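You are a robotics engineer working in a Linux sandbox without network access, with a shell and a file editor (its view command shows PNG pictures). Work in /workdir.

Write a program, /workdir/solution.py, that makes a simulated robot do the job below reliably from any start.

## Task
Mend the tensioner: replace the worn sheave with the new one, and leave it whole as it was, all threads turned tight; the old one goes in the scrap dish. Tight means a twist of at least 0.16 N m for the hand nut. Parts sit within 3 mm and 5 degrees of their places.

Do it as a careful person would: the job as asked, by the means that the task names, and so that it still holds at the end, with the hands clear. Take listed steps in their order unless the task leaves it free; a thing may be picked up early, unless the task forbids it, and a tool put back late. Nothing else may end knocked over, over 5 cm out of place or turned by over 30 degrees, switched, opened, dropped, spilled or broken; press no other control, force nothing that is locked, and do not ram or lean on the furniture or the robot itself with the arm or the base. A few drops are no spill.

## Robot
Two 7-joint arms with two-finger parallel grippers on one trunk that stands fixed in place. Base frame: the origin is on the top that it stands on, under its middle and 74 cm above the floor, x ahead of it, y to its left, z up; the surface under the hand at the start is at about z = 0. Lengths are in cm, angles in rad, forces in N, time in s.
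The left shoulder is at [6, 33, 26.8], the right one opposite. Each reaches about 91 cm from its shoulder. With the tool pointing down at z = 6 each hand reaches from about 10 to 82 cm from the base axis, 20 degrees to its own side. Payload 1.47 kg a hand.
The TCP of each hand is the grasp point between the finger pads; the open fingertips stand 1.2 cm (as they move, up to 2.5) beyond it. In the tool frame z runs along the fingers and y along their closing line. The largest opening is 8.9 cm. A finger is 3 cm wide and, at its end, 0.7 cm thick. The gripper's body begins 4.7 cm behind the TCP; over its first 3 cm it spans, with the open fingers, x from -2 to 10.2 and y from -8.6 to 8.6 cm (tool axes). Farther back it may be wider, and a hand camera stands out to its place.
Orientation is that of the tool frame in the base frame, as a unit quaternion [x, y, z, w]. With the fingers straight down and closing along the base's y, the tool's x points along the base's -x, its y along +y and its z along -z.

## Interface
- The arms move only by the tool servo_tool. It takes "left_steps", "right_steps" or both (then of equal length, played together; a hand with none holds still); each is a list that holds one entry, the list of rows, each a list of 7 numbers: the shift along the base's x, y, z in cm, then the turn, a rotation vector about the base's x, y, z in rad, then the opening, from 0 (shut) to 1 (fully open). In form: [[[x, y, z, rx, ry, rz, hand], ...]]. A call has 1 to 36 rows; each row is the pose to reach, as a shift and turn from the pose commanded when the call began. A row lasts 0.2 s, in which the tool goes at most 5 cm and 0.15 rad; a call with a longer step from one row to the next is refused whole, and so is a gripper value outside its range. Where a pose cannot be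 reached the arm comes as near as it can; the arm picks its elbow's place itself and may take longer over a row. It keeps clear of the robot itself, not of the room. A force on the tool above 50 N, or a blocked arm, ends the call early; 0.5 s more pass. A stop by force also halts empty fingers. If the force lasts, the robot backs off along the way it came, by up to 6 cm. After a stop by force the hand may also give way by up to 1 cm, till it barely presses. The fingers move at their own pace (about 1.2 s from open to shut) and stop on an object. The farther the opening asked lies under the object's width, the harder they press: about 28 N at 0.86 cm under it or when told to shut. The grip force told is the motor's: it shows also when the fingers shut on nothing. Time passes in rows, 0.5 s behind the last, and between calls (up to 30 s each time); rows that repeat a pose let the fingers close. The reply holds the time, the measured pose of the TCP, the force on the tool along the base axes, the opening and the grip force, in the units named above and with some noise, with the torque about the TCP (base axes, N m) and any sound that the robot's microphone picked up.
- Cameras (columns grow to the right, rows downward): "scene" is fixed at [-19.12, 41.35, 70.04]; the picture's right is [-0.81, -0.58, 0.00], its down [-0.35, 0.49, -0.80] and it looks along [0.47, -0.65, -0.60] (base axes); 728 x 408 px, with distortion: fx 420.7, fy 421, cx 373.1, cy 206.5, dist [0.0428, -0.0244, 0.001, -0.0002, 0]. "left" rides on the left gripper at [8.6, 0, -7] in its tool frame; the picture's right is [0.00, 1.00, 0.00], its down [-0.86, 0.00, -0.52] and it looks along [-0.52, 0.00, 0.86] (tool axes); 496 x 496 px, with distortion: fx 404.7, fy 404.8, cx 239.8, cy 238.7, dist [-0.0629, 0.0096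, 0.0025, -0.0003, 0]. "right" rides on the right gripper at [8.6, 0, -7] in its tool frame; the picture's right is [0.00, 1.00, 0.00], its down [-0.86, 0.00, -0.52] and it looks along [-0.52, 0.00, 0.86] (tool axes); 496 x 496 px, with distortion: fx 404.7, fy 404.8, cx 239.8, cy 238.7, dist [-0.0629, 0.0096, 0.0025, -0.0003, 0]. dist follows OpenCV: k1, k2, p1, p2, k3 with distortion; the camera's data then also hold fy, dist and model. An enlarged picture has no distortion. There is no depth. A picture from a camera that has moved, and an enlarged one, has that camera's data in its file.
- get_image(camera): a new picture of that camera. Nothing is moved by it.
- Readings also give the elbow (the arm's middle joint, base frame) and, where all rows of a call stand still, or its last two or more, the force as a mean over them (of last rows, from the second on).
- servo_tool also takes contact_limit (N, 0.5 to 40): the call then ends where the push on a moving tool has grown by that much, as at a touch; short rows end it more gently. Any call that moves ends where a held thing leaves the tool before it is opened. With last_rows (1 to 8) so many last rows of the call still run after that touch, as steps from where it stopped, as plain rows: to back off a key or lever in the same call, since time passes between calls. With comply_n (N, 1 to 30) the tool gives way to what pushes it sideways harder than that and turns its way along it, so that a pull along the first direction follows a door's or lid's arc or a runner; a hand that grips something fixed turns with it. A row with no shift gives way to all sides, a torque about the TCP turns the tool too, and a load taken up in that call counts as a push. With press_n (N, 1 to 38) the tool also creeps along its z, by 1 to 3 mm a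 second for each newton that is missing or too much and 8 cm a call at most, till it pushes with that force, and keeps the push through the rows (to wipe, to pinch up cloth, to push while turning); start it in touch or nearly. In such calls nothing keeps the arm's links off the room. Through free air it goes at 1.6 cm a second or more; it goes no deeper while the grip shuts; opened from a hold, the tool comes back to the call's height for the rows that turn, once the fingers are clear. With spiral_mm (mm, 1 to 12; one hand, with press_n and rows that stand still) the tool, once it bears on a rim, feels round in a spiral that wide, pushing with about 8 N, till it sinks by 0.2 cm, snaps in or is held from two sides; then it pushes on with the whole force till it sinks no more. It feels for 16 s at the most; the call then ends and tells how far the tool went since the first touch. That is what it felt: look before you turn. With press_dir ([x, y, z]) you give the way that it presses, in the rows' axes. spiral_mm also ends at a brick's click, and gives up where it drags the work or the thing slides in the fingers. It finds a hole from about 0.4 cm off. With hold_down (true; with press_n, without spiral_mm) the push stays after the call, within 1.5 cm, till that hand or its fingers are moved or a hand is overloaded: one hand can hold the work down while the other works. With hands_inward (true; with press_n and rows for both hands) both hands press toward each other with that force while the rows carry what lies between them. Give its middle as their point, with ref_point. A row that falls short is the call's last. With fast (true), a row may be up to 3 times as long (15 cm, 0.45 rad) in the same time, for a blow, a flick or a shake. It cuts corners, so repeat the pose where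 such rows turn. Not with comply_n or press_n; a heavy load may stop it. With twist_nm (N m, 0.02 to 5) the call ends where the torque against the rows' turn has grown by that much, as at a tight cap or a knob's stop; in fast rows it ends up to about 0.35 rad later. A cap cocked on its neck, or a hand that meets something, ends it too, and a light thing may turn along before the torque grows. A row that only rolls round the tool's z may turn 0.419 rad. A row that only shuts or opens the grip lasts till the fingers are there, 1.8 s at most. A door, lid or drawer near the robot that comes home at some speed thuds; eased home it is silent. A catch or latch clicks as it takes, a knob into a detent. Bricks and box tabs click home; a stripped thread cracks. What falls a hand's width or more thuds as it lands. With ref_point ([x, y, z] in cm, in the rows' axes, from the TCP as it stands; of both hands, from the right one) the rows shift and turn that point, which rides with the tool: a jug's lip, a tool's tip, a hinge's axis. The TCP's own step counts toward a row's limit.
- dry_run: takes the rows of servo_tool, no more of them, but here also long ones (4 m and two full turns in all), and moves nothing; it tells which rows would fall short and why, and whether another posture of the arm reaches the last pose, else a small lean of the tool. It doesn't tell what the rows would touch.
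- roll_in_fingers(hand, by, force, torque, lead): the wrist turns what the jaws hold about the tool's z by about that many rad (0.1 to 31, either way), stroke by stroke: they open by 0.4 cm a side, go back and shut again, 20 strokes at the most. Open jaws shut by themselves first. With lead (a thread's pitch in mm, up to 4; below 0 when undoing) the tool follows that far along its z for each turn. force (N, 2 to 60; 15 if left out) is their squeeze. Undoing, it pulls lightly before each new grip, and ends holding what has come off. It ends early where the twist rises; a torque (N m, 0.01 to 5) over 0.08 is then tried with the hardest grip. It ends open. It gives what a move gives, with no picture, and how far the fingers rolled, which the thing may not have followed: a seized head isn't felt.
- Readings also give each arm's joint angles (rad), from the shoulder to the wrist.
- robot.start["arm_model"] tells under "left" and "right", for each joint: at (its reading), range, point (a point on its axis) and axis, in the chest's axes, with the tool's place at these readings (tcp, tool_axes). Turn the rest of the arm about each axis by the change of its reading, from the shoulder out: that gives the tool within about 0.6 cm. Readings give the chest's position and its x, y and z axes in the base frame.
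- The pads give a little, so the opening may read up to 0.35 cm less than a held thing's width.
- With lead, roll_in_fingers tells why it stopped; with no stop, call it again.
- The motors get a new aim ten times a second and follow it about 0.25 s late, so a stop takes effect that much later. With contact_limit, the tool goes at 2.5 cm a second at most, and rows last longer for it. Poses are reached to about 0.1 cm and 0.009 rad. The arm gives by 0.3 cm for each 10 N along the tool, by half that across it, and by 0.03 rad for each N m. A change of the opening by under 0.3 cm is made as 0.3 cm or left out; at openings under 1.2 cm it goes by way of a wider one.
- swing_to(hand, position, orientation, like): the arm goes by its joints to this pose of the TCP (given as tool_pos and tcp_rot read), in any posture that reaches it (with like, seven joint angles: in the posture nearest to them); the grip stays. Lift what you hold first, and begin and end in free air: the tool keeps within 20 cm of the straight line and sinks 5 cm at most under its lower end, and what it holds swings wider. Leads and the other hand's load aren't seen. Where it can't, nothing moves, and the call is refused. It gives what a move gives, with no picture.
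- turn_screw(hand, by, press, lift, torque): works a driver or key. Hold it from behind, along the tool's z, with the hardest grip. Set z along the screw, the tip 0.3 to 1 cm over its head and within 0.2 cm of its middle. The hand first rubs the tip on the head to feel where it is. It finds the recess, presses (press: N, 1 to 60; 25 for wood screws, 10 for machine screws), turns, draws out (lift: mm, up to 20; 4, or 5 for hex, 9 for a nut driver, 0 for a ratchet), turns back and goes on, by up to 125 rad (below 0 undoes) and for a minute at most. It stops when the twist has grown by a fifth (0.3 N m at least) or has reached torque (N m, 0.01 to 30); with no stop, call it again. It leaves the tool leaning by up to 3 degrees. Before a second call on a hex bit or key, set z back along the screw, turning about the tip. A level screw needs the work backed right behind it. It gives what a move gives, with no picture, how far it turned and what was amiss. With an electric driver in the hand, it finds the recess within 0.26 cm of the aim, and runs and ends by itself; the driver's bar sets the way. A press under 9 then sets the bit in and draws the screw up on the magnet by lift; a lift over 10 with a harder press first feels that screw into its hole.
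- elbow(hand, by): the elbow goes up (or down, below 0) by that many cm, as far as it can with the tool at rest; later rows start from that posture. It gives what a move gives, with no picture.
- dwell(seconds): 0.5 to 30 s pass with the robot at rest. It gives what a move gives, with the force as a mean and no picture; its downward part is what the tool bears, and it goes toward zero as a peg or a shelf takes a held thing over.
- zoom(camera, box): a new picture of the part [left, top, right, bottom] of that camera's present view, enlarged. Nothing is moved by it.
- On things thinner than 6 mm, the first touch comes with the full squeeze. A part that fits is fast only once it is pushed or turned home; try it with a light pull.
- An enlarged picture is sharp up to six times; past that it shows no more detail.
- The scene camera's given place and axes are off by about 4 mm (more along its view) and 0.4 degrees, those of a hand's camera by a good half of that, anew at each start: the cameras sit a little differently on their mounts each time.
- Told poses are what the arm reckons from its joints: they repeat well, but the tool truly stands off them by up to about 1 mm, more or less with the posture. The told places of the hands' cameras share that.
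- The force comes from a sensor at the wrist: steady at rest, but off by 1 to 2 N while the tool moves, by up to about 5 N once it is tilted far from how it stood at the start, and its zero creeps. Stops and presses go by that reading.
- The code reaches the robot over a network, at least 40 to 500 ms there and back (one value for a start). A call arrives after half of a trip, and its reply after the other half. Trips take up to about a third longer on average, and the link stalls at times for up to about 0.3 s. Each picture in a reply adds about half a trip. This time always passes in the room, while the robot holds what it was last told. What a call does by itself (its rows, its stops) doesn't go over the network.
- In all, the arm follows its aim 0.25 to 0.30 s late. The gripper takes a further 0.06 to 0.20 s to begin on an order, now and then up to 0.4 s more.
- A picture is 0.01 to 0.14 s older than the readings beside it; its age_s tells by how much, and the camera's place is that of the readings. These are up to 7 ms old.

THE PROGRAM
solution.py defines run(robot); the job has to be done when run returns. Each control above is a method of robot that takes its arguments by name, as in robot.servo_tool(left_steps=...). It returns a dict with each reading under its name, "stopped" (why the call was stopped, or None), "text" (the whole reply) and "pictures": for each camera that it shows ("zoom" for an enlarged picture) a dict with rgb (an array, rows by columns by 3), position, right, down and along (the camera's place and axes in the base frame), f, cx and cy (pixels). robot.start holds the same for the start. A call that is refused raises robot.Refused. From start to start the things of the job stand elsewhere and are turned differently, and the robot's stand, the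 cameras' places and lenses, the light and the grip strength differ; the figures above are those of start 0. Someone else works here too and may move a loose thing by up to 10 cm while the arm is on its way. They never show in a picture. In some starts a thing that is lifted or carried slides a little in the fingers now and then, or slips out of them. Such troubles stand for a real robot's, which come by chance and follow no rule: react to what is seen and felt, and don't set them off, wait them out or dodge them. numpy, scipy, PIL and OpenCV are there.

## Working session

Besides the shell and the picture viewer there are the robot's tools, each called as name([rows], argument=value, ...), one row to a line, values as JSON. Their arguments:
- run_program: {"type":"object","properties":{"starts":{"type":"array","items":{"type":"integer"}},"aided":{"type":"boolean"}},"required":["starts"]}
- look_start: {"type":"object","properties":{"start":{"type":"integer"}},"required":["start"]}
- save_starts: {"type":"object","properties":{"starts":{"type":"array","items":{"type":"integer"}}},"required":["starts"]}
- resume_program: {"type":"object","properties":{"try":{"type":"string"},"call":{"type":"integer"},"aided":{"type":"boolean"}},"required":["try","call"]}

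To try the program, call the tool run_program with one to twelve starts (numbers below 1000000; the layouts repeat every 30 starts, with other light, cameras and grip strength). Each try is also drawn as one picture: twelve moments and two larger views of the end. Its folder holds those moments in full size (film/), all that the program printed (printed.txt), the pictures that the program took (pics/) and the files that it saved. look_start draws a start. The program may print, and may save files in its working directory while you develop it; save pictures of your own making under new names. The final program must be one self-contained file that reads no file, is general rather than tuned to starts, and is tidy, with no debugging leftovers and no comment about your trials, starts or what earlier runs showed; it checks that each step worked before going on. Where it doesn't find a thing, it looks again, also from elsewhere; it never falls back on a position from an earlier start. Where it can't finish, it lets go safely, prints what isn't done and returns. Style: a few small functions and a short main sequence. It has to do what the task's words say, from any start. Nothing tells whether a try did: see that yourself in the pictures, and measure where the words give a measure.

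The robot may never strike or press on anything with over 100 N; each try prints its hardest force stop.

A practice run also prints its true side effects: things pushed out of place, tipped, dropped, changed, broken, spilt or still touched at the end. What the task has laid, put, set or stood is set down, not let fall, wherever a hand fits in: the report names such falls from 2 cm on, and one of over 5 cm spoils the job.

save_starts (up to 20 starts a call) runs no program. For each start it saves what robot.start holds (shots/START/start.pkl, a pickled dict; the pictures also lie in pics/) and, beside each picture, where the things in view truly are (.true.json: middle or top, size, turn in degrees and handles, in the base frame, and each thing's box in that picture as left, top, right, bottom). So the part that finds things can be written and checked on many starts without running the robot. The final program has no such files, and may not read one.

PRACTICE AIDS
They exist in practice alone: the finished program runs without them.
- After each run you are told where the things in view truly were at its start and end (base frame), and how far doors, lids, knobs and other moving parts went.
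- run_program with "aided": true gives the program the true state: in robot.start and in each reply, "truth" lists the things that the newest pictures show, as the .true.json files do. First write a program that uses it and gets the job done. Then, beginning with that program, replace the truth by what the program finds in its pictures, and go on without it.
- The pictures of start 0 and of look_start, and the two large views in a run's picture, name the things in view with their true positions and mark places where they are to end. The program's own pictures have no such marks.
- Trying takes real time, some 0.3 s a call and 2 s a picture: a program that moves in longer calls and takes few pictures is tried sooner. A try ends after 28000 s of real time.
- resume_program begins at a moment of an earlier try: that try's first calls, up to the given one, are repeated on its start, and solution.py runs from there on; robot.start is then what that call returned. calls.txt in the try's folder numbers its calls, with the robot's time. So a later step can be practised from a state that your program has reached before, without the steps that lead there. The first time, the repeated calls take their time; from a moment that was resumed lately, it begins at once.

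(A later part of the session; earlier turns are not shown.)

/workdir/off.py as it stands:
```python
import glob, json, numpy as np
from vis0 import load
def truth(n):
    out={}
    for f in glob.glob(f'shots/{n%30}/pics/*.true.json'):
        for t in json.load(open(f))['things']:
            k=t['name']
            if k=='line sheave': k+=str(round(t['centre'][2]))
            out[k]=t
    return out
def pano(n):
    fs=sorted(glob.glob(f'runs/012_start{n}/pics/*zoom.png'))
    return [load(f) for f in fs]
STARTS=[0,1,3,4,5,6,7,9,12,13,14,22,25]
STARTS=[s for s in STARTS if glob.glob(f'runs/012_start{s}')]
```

```bash
cd /workdir && cat src/e_job.py
```

```text
# ---------------------------------------------------------------- finding things

LOOKOUT = 42.5


def panorama(hand):
    """Pictures all round from where the hand is, taken by turning its wrist."""
    here, pictures = at_height(hand.point, LOOKOUT), []
    hand.opening = FULL_OPENING
    hand.go(here)
    for turn in np.copysign(1, hand.turn()) * np.linspace(2.7, -2.7, 8):
        hand.swing(here, turn, 0.0)
        pictures.append(hand.picture(WHOLE))
    hand.swing(here, 0.0, 0.0)
    if hand.table_colour is None:
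        hand.table_colour = np.median([picture["rgb"][:200:4, ::4] for picture in pictures], (0, 1, 2))
    views = [View(picture, hand.table_colour, hand.mount_error) for picture in pictures]
    fingers = ndimage.binary_dilation(np.max([view.rgb for view in views], (0, 3)) < 0.5, iterations=3)
    for view in views:
        view.shown = ~fingers
    return views


def survey(hands):
    views = [view for hand in hands for view in panorama(hand)]
    bench = Bench(views)
    for hand in hands:
        if bench.missing:
            hand.swing(at_height(hand.shoulder, LOOKOUT) + [42, 0, 0], 0.0, 0.0)
            views += panorama(hand)
            bench = Bench(views)
    if bench.missing:
        raise Stuck("can't find the " + ", nor the ".join(bench.missing))
    return bench


def retire(hand, bench):
    """Takes a hand up and out to its own side, as far as the table was seen to be free there."""
    if not hand.resting:
        places = at_height(hand.shoulder, LOOKOUT) + 29 * heading(hand.sign * np.linspace(0, 1.4, 8))
        free = [place for place, room in zip(places, read(bench.room, places)) if room > 7]
        hand.travel(bench, free[-1] if free else places[0], 0.0, 0.0)
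        hand.resting = True


def look_round(hand, bench, near):
    """Panoramas from over the free table: near this place first, then from elsewhere, then by the other hand."""
    for looker in (hand, hand.other):
        in_range = (np.abs(span(PLACES - looker.shoulder) - 42) < 13) & (PLACES[:, 0] > 18)
        places = PLACES[in_range & (read(bench.room, PLACES) > 8)]
        for _ in range(2):
            if len(places):
                lookout = places[span(places - near).argmin()]
                places = places[span(places - lookout) > 20]
                retire(looker.other, bench)
                looker.travel(bench, at_height(lookout, LOOKOUT), 0.0, 0.0)
                yield panorama(looker)


def seek(hand, bench, part):
    for views in look_round(hand, bench, part.place):
        bench.find(views, part)
        if not part.lost:
            return
    raise Stuck(f"can't find the {part.kind.name}")


def seek_dish(hand, bench):
    for views in look_round(hand, bench, bench.dish):
        place = find_dish(views)
        LOG("dish", place)
        if place is not None:
            bench.dish = place
            return
    raise Stuck("can't find the scrap dish")


def calibrate(hand, bench):
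    """Looks at the cap from all sides: what turns with the hand is its camera's error, the rest is the axle."""
    cap, over = at_height(bench.axle, STACK[-1][1]), at_height(bench.axle, HIGH)
    hand.travel(bench, over, -2.0, 0.0)
    terms, found = [], []
    for turn in (-2.0, 0.0, 2.0, 1.0, -1.0):
        hand.swing(over, turn, 0.0)
        view = hand.look()
        pose = view.measure(CAP, cap, 0.0, 2.0)
        if pose is not None:
            terms.append(np.hstack([np.eye(2), -hand.rotation.as_matrix()[:2, :2]]))
            found.append(pose[:2])
        if len(found) == 3:
            solved = np.linalg.lstsq(np.vstack(terms), np.concatenate(found), rcond=None)[0]
            LOG("calibrate", solved, np.vstack(terms) @ solved - np.concatenate(found))
            bench.axle = at_height(solved, 0.0)
            hand.mount_error = view.axes @ hand.rotation.apply([*solved[2:], 0])
            return
    raise Stuck("can't make out the cap")


# ---------------------------------------------------------------- choosing hands and places

def spots(bench, kind, hand):
    """The places on the bare table with room for such a part, with the hand's turn at each and a merit."""
    room = np.min([read(bench.room, PLACES), span(PLACES - bench.dish) - 9]
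                  + [span(PLACES - part.place) - part.kind.radius for part in bench.loose], 0)
    places = PLACES[room > max(kind.radius + 1.5, 4.0)]
    turns, _, merit = hand.best_turns(bench, places + kind.grip * UP, kind.tilt, hand.usual_turn + np.linspace(-0.8, 0.8, 5))
    awkward = np.maximum(np.abs(span(places - hand.shoulder) - 49) - 12, 0)
    hemmed = np.maximum(16 - read(bench.to_tall, places), 0)
    return places, turns, merit - 0.12 * awkward - 0.08 * hemmed - 0.03 * span(places - bench.axle)


def free_spot(bench, kind, hand, for_other):
    """The best place and turn to lay such a part, if need be where the other hand can get it too."""
    places, turns, merit = spots(bench, kind, hand)
    if for_other:
        merit = merit + hand.other.best_turns(bench, places + kind.grip * UP, kind.tilt)[2] - 0.04 * np.abs(places[:, 1])
    LOG("spot", kind.name, places[merit.argmax()], turns[merit.argmax()], merit.max())
    return places[merit.argmax()], turns[merit.argmax()]


def choose_worker(hands, bench):
    """The hand that works best at the axle, leaning away from the guard post, and has room to lay parts."""
    merits = []
    for hand in hands:
        turns = wrap(bench.post + np.pi + np.linspace(-1.15, 1.15, 24) - hand.inward(bench.axle))
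        ease = hand.ease(bench, np.tile(at_height(bench.axle, 6), (len(turns), 1)), turns, LEAN)
        merit = np.minimum(ease, 1.5) - 2 * np.abs(np.abs(turns) - 0.45)
        hand.usual_turn = turns[merit.argmax()]
        room = np.sort(spots(bench, SHEAVE, hand)[2])[-150:].mean()
        merits.append(merit.max() + room - 0.12 * abs(span(bench.axle - hand.shoulder) - 52))
        LOG("worker", hand.side, hand.usual_turn, merit.max(), room, merits[-1])
    worker = hands[np.argmax(merits)]
    worker.other.usual_turn = 0.0
    return worker


def suits(hand, bench, kind, place):
    """Whether this hand, not the other, is to handle such a part at this place."""
    own, others = (each.best_turn(bench, kind, place)[1] for each in (hand, hand.other))
    LOG("suits", hand.side, place, own, others)
    return own > 1 or own > others - 1


# ---------------------------------------------------------------- taking and laying

def grasp(hand, part):
    """Comes down from just over a part and shuts on it."""
    grip = part.place + part.kind.grip * UP
    hand.go(grip, step=0.25, contact_limit=4)
    LOG("grasp", hand.point - grip, hand.force, hand.reply["stopped"])
    if hand.point[2] < grip[2] + 0.3:
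        hand.set_opening(part.kind.width - 1.2)
    LOG("shut", hand.width, hand.point - grip, hand.force)
    if not hand.holds(part.kind):
        let_go(hand, part)
        raise Retry(f"the fingers missed the {part.kind.name}")
    hand.grip, hand.sounds = hand.point[2] - part.place[2], ""


def let_go(hand, part):
    hand.load = None
    hand.set_opening(part.kind.width + 1.2)
    hand.rise(3.0, 1.0)


def take_up(hand, bench, part):
    """Picks a part up from the table, once a close look has found it right under the hand."""
    kind = part.kind
    hand.opening = kind.width + 1.6
    for _ in range(3):
        turn = hand.best_turn(bench, kind, part.place)[0]
        if kind is LINK:
            turn += wrap(2 * (part.yaw - hand.inward(part.place) - turn)) / 2
        hand.travel(bench, part.place + (kind.grip + 3.2) * UP, turn, kind.tilt)
        pose = hand.look().measure(kind, part.place, hand.azimuth + np.pi, 2.0)
        if pose is None:
            break
        error = span(pose[:3] - part.place) + (kind is LINK) * 10 * abs(wrap(pose[5] - hand.azimuth - np.pi))
        part.place, part.yaw = pose[:3], pose[5]
        if error < 0.6:
            grasp(hand, part)
            hand.load = part
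            return bench.loose.remove(part)
    part.lost = True
    raise Retry(f"the {kind.name} isn't where it was")


def lower(hand, bench, place, turn):
    """Lowers the held part till it touches. Gives whether that was at this place's height."""
    hand.travel(bench, place + (hand.grip + 3.4) * UP, turn, hand.tilt)
    touched = hand.go(place + (hand.grip - 0.7) * UP, step=0.15, contact_limit=3)
    LOG("laid", hand.foot - place, hand.force, hand.width, touched)
    return hand.foot[2] < place[2] + 0.9


def leave(hand, bench, part, z):
    part.place, part.yaw = at_height(hand.point, z), hand.azimuth + np.pi
    bench.loose.append(part)
    let_go(hand, part)


def park(hand, bench, part, for_other=False):
    """Sets the held part down on the table; at a second place if something is in the way at the first."""
    if not lower(hand, bench, *free_spot(bench, part.kind, hand, for_other)):
        bench.room = np.minimum(bench.room, span(GRID - hand.point) - 7)
        part.lost = not lower(hand, bench, *free_spot(bench, part.kind, hand, for_other))
    leave(hand, bench, part, 0.0)


def hand_over(hand, bench, part):
    park(hand, bench, part, for_other=True)


def scrap(hand, bench, part):
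    """Sets the held sheave in the dish, by way of the table and the other hand if that is out of reach."""
    floor = at_height(bench.dish, DISH_FLOOR)
    if not suits(hand, bench, SHEAVE, floor):
        hand_over(hand, bench, part)
        return carry(hand.other, bench, part, scrap)
    if lower(hand, bench, floor, hand.best_turn(bench, SHEAVE, floor)[0]):
        leave(hand, bench, part, DISH_FLOOR)
        hand.rise(12.0, 3.0)
        view = hand.look(WHOLE)
        red, shown = np.nansum(view.round_about(np.float32(np.dstack([tinted(RED)(view), view.shown])), part.place + UP, 5.5), 0)
        LOG("in dish", red, shown)
        if red > 0.6 * shown:
            return
    else:
        park(hand, bench, part)
    seek_dish(hand, bench)
    raise Retry("the scrap dish isn't where it was")


def put_aside(hand, bench, part):
    (scrap if part.worn else park)(hand, bench, part)


# ---------------------------------------------------------------- work at the axle

def spin(hand, turns, **options):
    """Turns the gripped nut in long strokes of the wrist; turns above 0 undo it. Ends with the fingers open."""
    left, end = abs(turns) * 2 * np.pi, np.copysign(2.3, turns)
    while True:
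        stroke = min(abs(end - hand.turn()), left)
        stopped = hand.roll(np.copysign(stroke, turns), PITCH, **options)
        LOG("stroke", stroke, hand.foot, hand.force, hand.reading("wrist_torque"), hand.reading("joint angles")[6])
        hand.set_opening(NUT.width + 0.8)
        left -= stroke
        if stopped or left < 1:
            return hand.roll(hand.usual_turn - hand.turn())
        hand.roll(-end - hand.turn())
        hand.set_opening(NUT.width - 0.9)


def unscrew(hand, nut):
    spin(hand, THREAD / PITCH + 0.5)
    for _ in range(5):
        hand.go(nut.seat + (THREAD + NUT.grip - 0.15) * UP, attitude(hand.azimuth, 0.0), 0.2)
        hand.roll_in_fingers(-4 * np.pi)
        LOG("unscrew", hand.point, hand.width)
        if hand.holds(NUT):
            return
    raise Stuck("the nut doesn't come off")


def tighten(hand, nut):
    hand.load = None
    spin(hand, 0.8 - THREAD / PITCH, twist_nm=0.12)
    for _ in range(4):
        hand.go(nut.seat + (NUT.grip + 0.3) * UP, attitude(hand.azimuth, 0.0), 0.2)
        stopped = hand.roll_in_fingers(4 * np.pi, torque=TORQUE)
        LOG("screw", hand.point, hand.width)
        if stopped:
            break
    let_go(hand, nut)
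    pose = hand.look().measure(NUT, nut.seat, 0.0, 1.0)
    if "torque" not in str(stopped) or pose is None or span(pose[:3] - nut.seat) > 0.3:
        raise Retry("the nut isn't down and tight")


def press_home(hand, cap):
    """Pushes the cap with the shut finger tips till it snaps on."""
    let_go(hand, cap)
    hand.set_opening(0.0)
    hand.go(cap.seat + (CAP.height - 0.3) * UP, step=0.15, contact_limit=4)
    for _ in range(12):
        if "snap" in hand.sounds or hand.force[2] > 38:
            break
        hand.rise(-0.3, 0.1)
        LOG("press", hand.point, hand.force)
    hand.rise(4.0, 0.5)
    if "snap" not in hand.sounds:
        raise Retry("the cap didn't snap on")


def axle_turn(hand, bench, part):
    return wrap(bench.post + np.pi - hand.inward(part.seat)) if part.kind is LINK else hand.usual_turn


def inspect(hand, bench, part):
    """Measures the topmost part from just above, and sees whether it is the worn sheave."""
    kind = part.kind
    for aside in (0.0, 0.25, -0.25):
        hand.travel(bench, part.seat + (kind.grip + 2.5) * UP, axle_turn(hand, bench, part) + aside, kind.tilt)
        view = hand.look()
        pose = view.measure(kind, part.seat, bench.post, 1.0)
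        if pose is not None:
            break
    else:
        part.mounted, part.lost, part.place = False, True, at_height(part.seat, 0.0)
        bench.loose.append(part)
        raise Retry(f"the {kind.name} isn't on the axle")
    if kind is LINK:
        bench.post = pose[5]
        part.seat = at_height(bench.axle, part.seat[2]) + POST_GAP / 2 * heading(bench.post)
        hand.go(at_height(part.seat, hand.point[2]), attitude(bench.post + np.pi, 0.0))
    if kind is SHEAVE:
        bench.hubs.append(pose[:3])
        redness = np.nanpercentile(view.round_about(view.rgb, pose[:3] + 0.9 * UP, 4.05)[:, 0], 70)
        LOG("colour", redness)
        part.worn = part.worn or not part.lost and redness < 1.33
    part.place, part.lost = pose[:3] if kind.tilt else part.seat, False


def take_off(hand, bench, part):
    """Lifts the topmost part off the axle."""
    kind = part.kind
    hand.opening, bench.top = kind.width + 1.2, part.seat[2] + kind.height
    inspect(hand, bench, part)
    grasp(hand, part)
    if kind is NUT:
        unscrew(hand, part)
    hand.load = part
    if kind is CAP:
        hand.rise(1.8, 0.1)
    if hand.rise(STUD_TOP + 0.8 - hand.foot[2], 0.3, contact_limit=15):
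        let_go(hand, part)
        raise Retry(f"the {kind.name} catches on the axle")
    LOG("lifted", hand.foot, hand.force, hand.width)
    part.mounted, bench.top = False, part.seat[2]


def pose_in_hand(hand, part):
    """Where the held part's foot is and how it is turned; it may have slid in the fingers."""
    view, kind, yaw = hand.look(), part.kind, hand.azimuth + np.pi
    pose = view.measure(kind, hand.foot, yaw, 1.0, (2,) if kind is SPACER else (2, 3, 4))
    if pose is not None:
        sunk, lean = hand.foot[2] - pose[2], span(Rotation.from_rotvec(pose[3:]).apply(UP))
        if abs(sunk) < 0.25 and lean < 0.05:
            pose = view.measure(kind, hand.foot, yaw, 1.0)
    if pose is None or abs(sunk) > 0.5 or lean > 0.15:
        raise Retry(f"the {kind.name} has slid in the fingers")
    return pose[:3], Rotation.from_rotvec(pose[3:])


def slide_down(hand, part, z):
    """Lowers the held part along the axle to this height, feeling for the way where it catches."""
    for _ in range(3):
        hand.go(at_height(hand.point, z + hand.grip - 0.7), step=0.2, contact_limit=6)
        LOG("lower", hand.foot, hand.force, hand.reply["stopped"])
        if hand.foot[2] < z + 0.4:
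            return
        hand.rows([np.zeros(6)] * 3, press_n=5, spiral_mm=3, press_dir=[0, 0, -1])
        LOG("spiral", hand.foot, hand.force)
    raise Retry(f"the {part.kind.name} doesn't go down the axle")


def put_on(hand, bench, part):
    """Brings the held part to its seat and makes it fast."""
    kind = part.kind
    if kind.tilt:
        part.seat = at_height(np.median(bench.hubs, 0), part.seat[2])
    hand.travel(bench, at_height(part.seat, STUD_TOP + 1.2 + hand.grip), axle_turn(hand, bench, part), kind.tilt)
    foot, turned = pose_in_hand(hand, part)
    righting = Rotation.from_rotvec((kind is LINK) * bench.post * UP) * turned.inv()
    offset = righting.apply(hand.point - foot)
    hand.grip = offset[2]
    hand.go(at_height(part.seat, STUD_TOP + 0.3) + offset, righting * hand.rotation, 0.25)
    slide_down(hand, part, part.seat[2] + THREAD * (kind is NUT))
    part.mounted, bench.top = True, part.seat[2] + kind.height
    {NUT: tighten, CAP: press_home}.get(kind, let_go)(hand, part)


# ---------------------------------------------------------------- the job

def recover(hand, bench, part):
    """After trouble: notes where a part that got away is to be looked for, and takes the hand up."""
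    if hand.load and hand.empty:
        part.mounted, part.lost = span(hand.point - part.seat) < 1.5, True
        if not part.mounted:
            part.place = at_height(hand.point, 0.0)
            bench.loose.append(part)
        let_go(hand, part)
    hand.rise(max(HIGH - hand.point[2], 1.0), 0.5, contact_limit=15)


def carry(hand, bench, part, deliver):
    """Gets a part and delivers it, starting afresh whenever that goes wrong."""
    for attempt in range(7):
        try:
            if attempt:
                recover(hand, bench, part)
            if hand.load:
                park(hand, bench, part)
            if part.lost and not part.mounted:
                seek(hand, bench, part)
            if not part.mounted and not suits(hand, bench, part.kind, part.place):
                carry(hand.other, bench, part, hand_over)
            retire(hand.other, bench)
            (take_off if part.mounted else take_up)(hand, bench, part)
            return deliver(hand, bench, part)
        except Retry as trouble:
            print(f"Trying again: {trouble}.")
            LOG("RETRY", str(trouble), hand.point)
    raise Stuck(f"the {part.kind.name} can't be brought to its place")


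def strip(hand, bench):
    """Takes parts off till the worn sheave is in the dish. Gives them in the order in which they came off."""
    parts = []
    for kind, z in reversed(STACK):
        seat = at_height(bench.axle, z) + (kind is LINK) * POST_GAP / 2 * heading(bench.post)
        parts.append(Part(kind, seat, seat, mounted=True))
        carry(hand, bench, parts[-1], put_aside)
        if parts[-1].worn:
            return parts
    raise Stuck("no sheave looks worn")


def mend(hands, bench):
    spare = Part(SHEAVE, bench.spare)
    bench.loose.append(spare)
    hand = choose_worker(hands, bench)
    retire(hand.other, bench)
    calibrate(hand, bench)
    *kept, worn = strip(hand, bench)
    spare.seat = worn.seat
    for part in [spare, *reversed(kept)]:
        carry(hand, bench, part, put_on)
    retire(hand, bench)


def give_up(hands, bench):
    """Sets down what is held and takes the hands clear, as far as that can be done."""
    for hand in hands:
        try:
            if hand.load:
                hand.rise(max(HIGH - hand.point[2], 1.0), 0.5, contact_limit=15)
                park(hand, bench, hand.load)
            retire(hand, bench)
        except Retry as trouble:
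            print(f"The {hand.side} hand isn't clear: {trouble}.")


def run(robot):
    hands, bench = [Hand(robot, "left"), Hand(robot, "right")], None
    hands[0].other, hands[1].other = hands[::-1]
    try:
        bench = survey(hands)
        mend(hands, bench)
        print("The tensioner is mended and the worn sheave is in the scrap dish.")
    except (Stuck, Retry, robot.Refused) as trouble:
        print(f"Not done, the tensioner isn't mended: {trouble}.")
        if bench:
            give_up(hands, bench)
```

```bash
cd /workdir && cat src/z_dev.py; cat t7.py; cat tp.py; ls runs
```

```text
# ======== development only
import pickle, os, time, traceback, json
from PIL import Image
np.set_printoptions(precision=2, suppress=True, linewidth=220)
_DEV = {'n': 0, 'ims': [], 'f': None, 'clock': 0, 't0': time.time()}
def LOG(*a, view=None, item=None):
    a = [round(float(x), 2) if isinstance(x, (float, np.floating)) else (x[:70] if isinstance(x, str) else x) for x in a]
    print(f"[{_DEV['n']} {_DEV['clock']:.0f}s {time.time()-_DEV['t0']:.0f}r]", *a, file=_DEV['f'], flush=True)
    if view is not None:
        im = (view.rgb * 110).clip(0, 255).astype(np.uint8); size = 260
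        q = view.project(view.trace(*item)[0]); c = (q.min(0) + q.max(0)) / 2; h = max(np.ptp(q, axis=0).max() * .7, 20)
        k = size / (2 * h); M = np.array([[k, 0, size / 2 - k * c[0]], [0, k, size / 2 - k * c[1]]])
        im = cv2.warpAffine(im, M, (size, size), flags=cv2.INTER_CUBIC)
        for x in q:
            x = M @ np.r_[x, 1]
            if np.abs(x).max() < 1e4: cv2.circle(im, (int(x[0] * 16), int(x[1] * 16)), 14, (0, 255, 0), -1, cv2.LINE_AA, 4)
        cv2.putText(im, f"{_DEV['n']} {a[1]} {a[3]}", (3, 14), 0, .45, (255, 255, 255), 1)
        _DEV['ims'].append(im)
class _Tape:
    """records replies; replays those of an earlier try up to a call"""
    def __init__(s, robot, tape=None):
        s.robot, s.Refused, s.old, s.tape = robot, robot.Refused, tape or [], []
        s.start = s.old[0] if s.old else robot.start
        s.tape.append(s.pack(s.start))
    def pack(s, r):
        r = dict(r); r['pictures'] = {k: {**p, 'rgb': p['rgb'] if p['rgb'].ndim == 1 else cv2.imencode('.png', p['rgb'])[1].ravel()} for k, p in r.get('pictures', {}).items()}
        return r
    def __getattr__(s, name):
        def call(**k):
            _DEV['n'] += 1
            if _DEV['n'] < len(s.old):
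                r = dict(s.old[_DEV['n']]); assert r['_name'] == name, (name, r['_name'], _DEV['n'])
                r['pictures'] = {a: {**p, 'rgb': cv2.imdecode(p['rgb'], 1)} for a, p in r['pictures'].items()}
            else:
                r = getattr(s.robot, name)(**k); r['_name'] = name; r['_args'] = k
            s.tape.append(s.pack(r)); _DEV['clock'] = r.get('clock', _DEV['clock'])
            odd = [l for l in r['text'].split('\n') if not l.startswith(('left_', 'right_', 'chest', 'clock')) and 'allow a turn' not in l and 'as much as was asked' not in l]
            if odd and name != 'zoom': print(f"[{_DEV['n']}]   >>", ' | '.join(odd)[:260], file=_DEV['f'], flush=True)
            return r
        return call
_run = run
def run(robot):
    _DEV['f'] = open('log.txt', 'w')
    old = None
    if REPLAY: old = pickle.load(open(f'/workdir/{REPLAY[0]}/tape.pkl', 'rb'))[:REPLAY[1] + 1]
    t = _Tape(robot, old)
    try: _run(t)
    except Exception: traceback.print_exc(file=_DEV['f']); print('CRASH', traceback.format_exc()[-300:])
    _DEV['f'].flush()
    pickle.dump(t.tape, open('tape.pkl', 'wb'))
    ims = _DEV['ims']
    if ims:
        while len(ims) % 7: ims.append(ims[0] * 0)
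        Image.fromarray(np.vstack([np.hstack(ims[i:i + 7]) for i in range(0, len(ims), 7)])).save('fits.png')
from off import *
import types,sys,time,pickle
exec(open('solution.py').read())
ims=[]
def views_of(ps):
    vs=[]
    for side in (0,1):
        P=ps[8*side:8*side+8]; ref=np.median([p['rgb'][:200:4,::4] for p in P],(0,1,2)); V=[View(p,ref,np.zeros(3)) for p in P]
        fingers = ndimage.binary_dilation(np.max([view.rgb for view in V], (0, 3)) < 0.5, iterations=3)
        for v in V: v.shown=~fingers
        vs+=V
    return vs
def panos():
    got={n:pano(n) for n in STARTS}
    for f in sorted(glob.glob('runs/*/tape.pkl')):
        n=int(f.split('start')[1].split('/')[0])%30
        if n in got: continue
        t=pickle.load(open(f,'rb')); ps=[dict(r['pictures']['zoom']) for r in t if r.get('_name')=='zoom'][:16]
        for p in ps: p['rgb']=cv2.imdecode(p['rgb'],1)
        if len(ps)==16: got[n]=ps
    return dict(sorted(got.items()))
if __name__=='__main__':
  for n,ps in panos().items():
    if sys.argv[1:] and str(n) not in sys.argv[1:]: continue
    vs=views_of(ps)
    t=time.time(); b=Bench(vs); R=types.SimpleNamespace(start=None); hands=[Hand(R,'left'),Hand(R,'right')]
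    hands[0].other, hands[1].other = hands[::-1]
    if b.missing: print(n,b.missing); continue
    sp=Part(SHEAVE,b.spare); b.loose.append(sp); out=[]
    _DEV['f']=open('/dev/null','w')
    h=choose_worker(hands,b); hp=h.other
    fl=at_height(b.dish,.4); T=truth(n)
    for k,z in STACK[::-1][:8]:
        b.top=z
        if z==4.9 and suits(h,b,SHEAVE,fl): break
        p=Part(k,None); p.place,tn=free_spot(b,k,h,z==4.9)
        out.append('%.1f/%d/%.1f'%(h.ease(b,p.place[None]+k.grip*UP,np.array([tn]),k.tilt)[0],span(p.place-h.shoulder),tn)); b.loose.append(p)
    print(n,h.side,round(h.usual_turn,2),*out,'spare',np.array([h.best_turn(b,SHEAVE,sp.place),hp.best_turn(b,SHEAVE,sp.place)]).ravel(),'dish',np.array([h.best_turn(b,SHEAVE,fl),hp.best_turn(b,SHEAVE,fl)]).ravel(),'relay',np.array(hp.best_turn(b,SHEAVE,p.place)),'err',*[round(span(x-T[k]['centre']),1) for x,k in((b.axle,'thread cap'),(b.dish,'scrap dish'))])
    im=np.dstack([(np.minimum(b.to_tall,1)+np.minimum(b.room,1))*90]*3).astype(np.uint8).copy()
    px=lambda p:(int((p[1]+90)*2),int((p[0]+15)*2))
    for p in b.loose: cv2.circle(im,px(p.place),int(p.kind.radius*2),{'cap':(255,255,0),'nut':(0,0,0),'link':(0,0,255),'spacer':(0,160,0)}.get(p.kind.name,(255,128,0) if p is not sp else (255,0,255)),-1)
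    if len(out)==8: cv2.circle(im,px(p.place),9,(110,60,20),-1)
    for x in hands: cv2.circle(im,px(x.shoulder),4,(255,0,0),-1)
    cv2.circle(im,px(b.axle),9,(255,128,0),1); cv2.circle(im,px(b.dish),14,(255,0,0),1)
    im=im[::-1,::-1].copy(); cv2.putText(im,str(n),(3,14),0,.5,(255,255,255),1); ims.append(im)
  while len(ims)%4: ims.append(ims[0]*0)
  Image.fromarray(np.vstack([np.hstack(ims[i:i+4]) for i in range(0,len(ims),4)])).save('tmp/m.png')
import pickle, cv2, numpy as np
from PIL import Image
def tape(run):
    return pickle.load(open(f'runs/{run}/tape.pkl','rb'))
def pic(t,n,key='zoom'):
    p=dict(t[n]['pictures'][key]); p['rgb']=cv2.imdecode(p['rgb'],1); return p
003_start4
004_start0
005_start0
006_start17
007_start17
008_start17
009_start17
010_start17
011_start17
012_start0
012_start1
012_start12
012_start13
012_start14
012_start22
012_start25
012_start3
012_start5
012_start6
012_start7
012_start9
013_start0
014_start17
015_start17
016_start17
017_start17
018_start17
019_start17
020_start0
020_start1
020_start3
020_start4
020_start5
020_start6
020_start7
020_start9
```

run_program(starts=[0,5])

```text
start 0: the program ran to its end; ended at 235 s after 124 calls; force stops 0; side effects: sheave nut is still touched; picture: runs/021_start0/film.png
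truly, at the start (base frame, cm): line sheave middle [28.0, -15.0, 3.1], turned -90.0 degrees; new sheave middle [13.4, 5.4, 0.9], turned 66.0 degrees; line sheave middle [28.0, -15.0, 8.5], turned -90.0 degrees; line sheave middle [28.0, -15.0, 11.2], turned -90.0 degrees; guard link middle [30.8, -15.0, 12.4], turned -90.0 degrees; hand nut middle [28.0, -15.0, 13.7], turned -90.0 degrees; thread cap middle [28.0, -15.0, 15.3], turned -90.0 degrees; worn sheave middle [28.0, -15.0, 5.8], turned -90.0 degrees; scrap dish inside top [29.0, -50.0, 0.4], turned -90.0 degrees; scrap dish middle [29.0, -50.0, 1.5], turned -90.0 degrees; leaflet middle [51.3, -17.0, 13.3], turned -90.0 degrees
truly, at the end (base frame, cm): line sheave middle [28.0, -15.0, 3.1], turned -90.0 degrees; new sheave middle [13.4, 5.4, 0.9], turned 66.0 degrees; line sheave middle [28.0, -15.0, 8.5], turned -90.0 degrees; line sheave middle [28.0, -15.0, 11.2], turned -90.0 degrees; guard link middle [30.8, -15.0, 12.4], turned -89.0 degrees; hand nut middle [14.0, -13.5, 24.8], turned 59.0 degrees; thread cap middle [25.5, 1.5, 0.8], turned -83.0 degrees; worn sheave middle [28.0, -15.0, 5.8], turned -90.0 degrees; scrap dish inside top [29.0, -50.0, 0.4], turned -90.0 degrees; leaflet middle [51.3, -17.0, 13.3], turned -90.0 degrees
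Trying again: the left hand fell short.
Trying again: the left hand fell short.
Trying again: the left hand fell short.
Trying again: the left hand fell short.
Trying again: the left hand fell short.
Trying again: the left hand fell short.
Trying again: the left hand fell short.
Not done, the tensioner isn't mended: the nut can't be brought to its place.
The left hand isn't clear: the left hand fell short.

start 5: the program ran to its end; ended at 1030 s after 465 calls; force stops 0; side effects: none; picture: runs/021_start5/film.png
truly, at the start (base frame, cm): line sheave middle [55.0, 2.0, 3.1], turned -180.0 degrees; new sheave middle [62.3, 14.5, 0.9], turned -16.0 degrees; line sheave middle [55.0, 2.0, 8.5], turned -180.0 degrees; line sheave middle [55.0, 2.0, 11.2], turned -180.0 degrees; guard link middle [55.0, -0.8, 12.4], turned -180.0 degrees; hand nut middle [55.0, 2.0, 13.7], turned -180.0 degrees; thread cap middle [55.0, 2.0, 15.3], turned -180.0 degrees; worn sheave middle [55.0, 2.0, 5.8], turned -180.0 degrees; scrap dish inside top [20.0, 1.0, 0.4], turned -180.0 degrees; leaflet middle [61.2, -21.1, 13.3], turned -168.0 degrees; scrap dish middle [20.0, 1.0, 1.5], turned -180.0 degrees
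truly, at the end (base frame, cm): line sheave middle [55.0, 2.0, 3.1], turned -180.0 degrees; new sheave middle [55.0, 2.0, 5.8], turned -36.0 degrees; line sheave middle [55.0, 2.0, 8.5], turned -158.0 degrees; brass spacer middle [61.4, 15.0, 0.5], turned -126.0 degrees; line sheave middle [39.0, -2.9, 0.9], turned 166.0 degrees; guard link middle [41.9, 15.0, 0.4], turned -145.0 degrees; hand nut middle [53.9, 19.5, 0.7], turned 15.0 degrees; thread cap middle [39.0, 4.5, 0.8], turned 171.0 degrees; worn sheave middle [19.9, 1.0, 1.3], turned 105.0 degrees; scrap dish inside top [20.0, 1.0, 0.4], turned -180.0 degrees
Trying again: the spacer slipped out of the fingers.
Trying again: the spacer has slid in the fingers.
Trying again: the spacer has slid in the fingers.
Trying again: the spacer has slid in the fingers.
Trying again: the spacer has slid in the fingers.
Trying again: the spacer has slid in the fingers.
Trying again: the spacer has slid in the fingers.
Trying again: the spacer has slid in the fingers.
Trying again: the spacer has slid in the fingers.
Trying again: the spacer has slid in the fingers.
Trying again: the spacer has slid in the fingers.
Trying again: the spacer has slid in the fingers.
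Trying again: the spacer has slid in the fingers.
Trying again: the spacer has slid in the fingers.
Not done, the tensioner isn't mended: the spacer can't be brought to its place.
```

```bash
cd /workdir && ls runs/021_start0 runs/021_start5 && cut -c1-260 runs/021_start0/log.txt | tail -70
```

```text
runs/021_start0:
calls.txt
film
film.png
fits.png
log.txt
pics
printed.txt
solution.py
tape.pkl

runs/021_start5:
calls.txt
film
film.png
fits.png
log.txt
pics
printed.txt
solution.py
tape.pkl
[36 54s 146r] worker left 0.46 1.48 1.5 2.89
[36 54s 146r] worker right -1.27 -0.13 1.72 -1.24
[36 54s 146r] travel right [ 10.93 -61.58  42.5 ] 0.0 [12.7   9.32  5.86  2.33 -1.24] [-0.7  -0.29  0.13  1.69  0.04  1.74 -0.03]
[38 59s 159r] travel left [ 28.  -15.   26.5] -2.0 [-1.88 -1.43  1.4   3.87  7.2 ] [ 0.61 -0.08  0.29  1.48  0.02  1.73 -0.02]
[42 66s 179r] measure cap [ 28.08 -14.93  14.5    0.     0.     0.  ] 1.0 off [0.08 0.07 0.  ]
[44 71s 191r] measure cap [ 27.98 -15.11  14.5    0.     0.     0.  ] 1.0 off [-0.02 -0.11  0.  ]
[46 76s 200r] measure cap [ 28.22 -15.17  14.5    0.     0.     0.  ] 0.98 off [ 0.22 -0.17  0.  ]
[46 76s 201r] calibrate [ 28.1  -15.07  -0.    -0.14] [ 0.01  0.   -0.   -0.02 -0.01  0.01]
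[46 76s 201r] travel left [ 28.1  -15.07  18.5 ] 0.46 [3.06 4.92 8.05 9.48 7.12] [ 1.08  0.21  0.06  1.84 -0.01  1.09  2.01]
[49 80s 211r] measure cap [ 28.08 -15.07  14.5    0.     0.     0.  ] 1.0 off [-0.02 -0.01  0.  ]
[50 84s 218r] grasp [-0.04  0.07 -0.05] [ 0.1 -0.3 -0.1] None
[51 85s 222r] shut 1.61 [-0.03  0.02 -0.03] [-0.7 -0.9 -0.1]
[52]   >> heard: pop
[53 91s 243r] lifted [ 28.13 -14.98  16.25] [-0.1 -0.2 -0.1] 1.61
[53 91s 243r] spot cap [25.5  1.5  0. ] 0.46 2.42
[53 91s 243r] travel left [25.5  1.5 18.5] 0.46 [1.07 3.53 4.53 7.21 8.71] [ 1.    0.23  0.15  1.87 -0.04  1.05  0.5 ]
[57 102s 285r] laid [ 0.06 -0.03  0.  ] [0.  0.1 0.3] 1.61 stopped in row 25 (left hand): the force on the tool changed by as muc
[59 105s 292r] travel left [ 28.1  -15.07  18.5 ] 0.46 [2.76 4.52 5.38 7.88 7.12] [ 0.87  0.01  0.15  2.61 -0.01  0.52  0.47]
[63 110s 304r] measure nut [ 28.07 -15.09  13.     0.     0.     0.  ] 0.75 off [-0.03 -0.02  0.  ]
[64 113s 310r] grasp [-0.04  0.04  0.04] [ 0.  -0.1  0.3] None
[65 114s 320r] shut 3.36 [-0.06  0.01  0.06] [-0.6 -0.9  0.5]
[66 116s 341r] stroke 1.83 [ 28.06 -14.98  13.03] [-0.6 -0.2  0.5] [-0.01 -0.02 -0.04] 2.31
[70 126s 406r] stroke 4.6 [ 28.03 -15.05  13.1 ] [-1.9 -2.   0. ] [-0.03 -0.02 -0.01] 2.31
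[74 135s 455r] stroke 4.6 [ 28.01 -15.05  13.26] [-2.2 -1.5  0. ] [-0.04  0.01 -0.02] 2.32
[78 144s 478r] stroke 4.6 [ 28.01 -15.06  13.27] [-2.1 -1.5 -0.1] [-0.02  0.02  0.02] 2.3
[82 154s 501r] stroke 4.6 [ 28.04 -15.02  13.42] [-0.6 -0.1  0.3] [-0.03 -0.04 -0.01] 2.32
[86 163s 522r] stroke 4.6 [ 28.   -15.05  13.53] [-2.1 -1.3  0.1] [-0.01  0.01 -0.02] 2.3
[90 171s 541r] stroke 4.6 [ 28.04 -15.04  13.57] [-2.1 -1.7 -0.1] [ 0.02 -0.02 -0.01] 2.31
[94 181s 566r] stroke 4.6 [ 28.01 -15.07  13.67] [-1.9 -1.6  0.1] [-0.03  0.   -0.01] 2.3
[98 190s 584r] stroke 4.6 [ 28.06 -14.98  13.78] [-0.4  0.1  0.2] [-0.02 -0.06  0.  ] 2.31
[102 197s 598r] stroke 2.2 [ 28.03 -15.02  13.73] [-1.6  2.   0.4] [0.05 0.03 0.02] -0.04
[106]   >> fingers rolled: -2.269 | strokes: 2 | stopped: it has come off its thread and is still held
[106 209s 624r] unscrew [ 28.02 -14.99  14.44] 3.36
[107 211s 633r] lifted [ 28.01 -14.94  16.18] [-0.4  0.1 -0.5] 3.36
[107 211s 633r] spot nut [ 13.5 -13.5   0. ] 0.06 1.91
[107 211s 633r] travel left [ 13.5 -13.5  22.5] 0.06 [-1.25  2.46  3.41  3.41  3.41] [1.13 0.23 0.01 1.87 0.   1.05 2.72]
[109]   >> left hand out of reach, approached as far as the arm can: row 25 (row 25: the arm would meet the other arm; short by 0.3 cm and 0.052 rad)
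[110]   >> left hand out of reach, approached as far as the arm can: row 1 (row 1: the arm would meet the other arm; short by 1.6 cm and 0.017 rad)
[110 219s 657r] RETRY the left hand fell short [ 14.24 -13.78  22.31]
[111 221s 661r] spot nut [ 13.5 -13.5   0. ] 0.06 1.91
[112]   >> left hand out of reach, approached as far as the arm can: row 1 (row 1: the arm would meet the other arm; short by 1.5 cm and 0.017 rad)
[112 222s 664r] RETRY the left hand fell short [ 14.22 -13.77  22.77]
[113 223s 668r] spot nut [ 13.5 -13.5   0. ] 0.06 1.91
[114]   >> left hand out of reach, approached as far as the arm can: row 1 (row 1: the arm would meet the other arm; short by 1.1 cm and 0.017 rad)
[114 224s 672r] RETRY the left hand fell short [ 14.18 -13.74  23.16]
[115 225s 676r] spot nut [ 13.5 -13.5   0. ] 0.06 1.91
[116]   >> left hand out of reach, approached as far as the arm can: row 1 (row 1: the arm would meet the other arm; short by 1.2 cm and 0.017 rad)
[116 226s 679r] RETRY the left hand fell short [ 14.18 -13.76  23.43]
[117 227s 683r] spot nut [ 13.5 -13.5   0. ] 0.06 1.91
[118]   >> left hand out of reach, approached as far as the arm can: row 1 (row 1: the arm would meet the other arm; short by 1.2 cm and 0.017 rad)
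[118 228s 686r] RETRY the left hand fell short [ 14.17 -13.69  23.71]
[119 230s 689r] spot nut [ 13.5 -13.5   0. ] 0.06 1.91
[120]   >> left hand out of reach, approached as far as the arm can: row 1 (row 1: the arm would meet the other arm; short by 1.1 cm and 0.0 rad)
[120 231s 692r] RETRY the left hand fell short [ 14.11 -13.65  23.95]
[121 232s 696r] spot nut [ 13.5 -13.5   0. ] 0.06 1.91
[122]   >> left hand out of reach, approached as far as the arm can: row 1 (row 1: the arm would meet the other arm; short by 1.1 cm and 0.0 rad)
[122 233s 699r] RETRY the left hand fell short [ 14.13 -13.68  24.05]
[123 234s 703r] spot nut [ 13.5 -13.5   0. ] 0.06 1.91
[124]   >> left hand out of reach, approached as far as the arm can: row 1 (row 1: the arm would meet the other arm; short by 1.1 cm and 0.0 rad)
```

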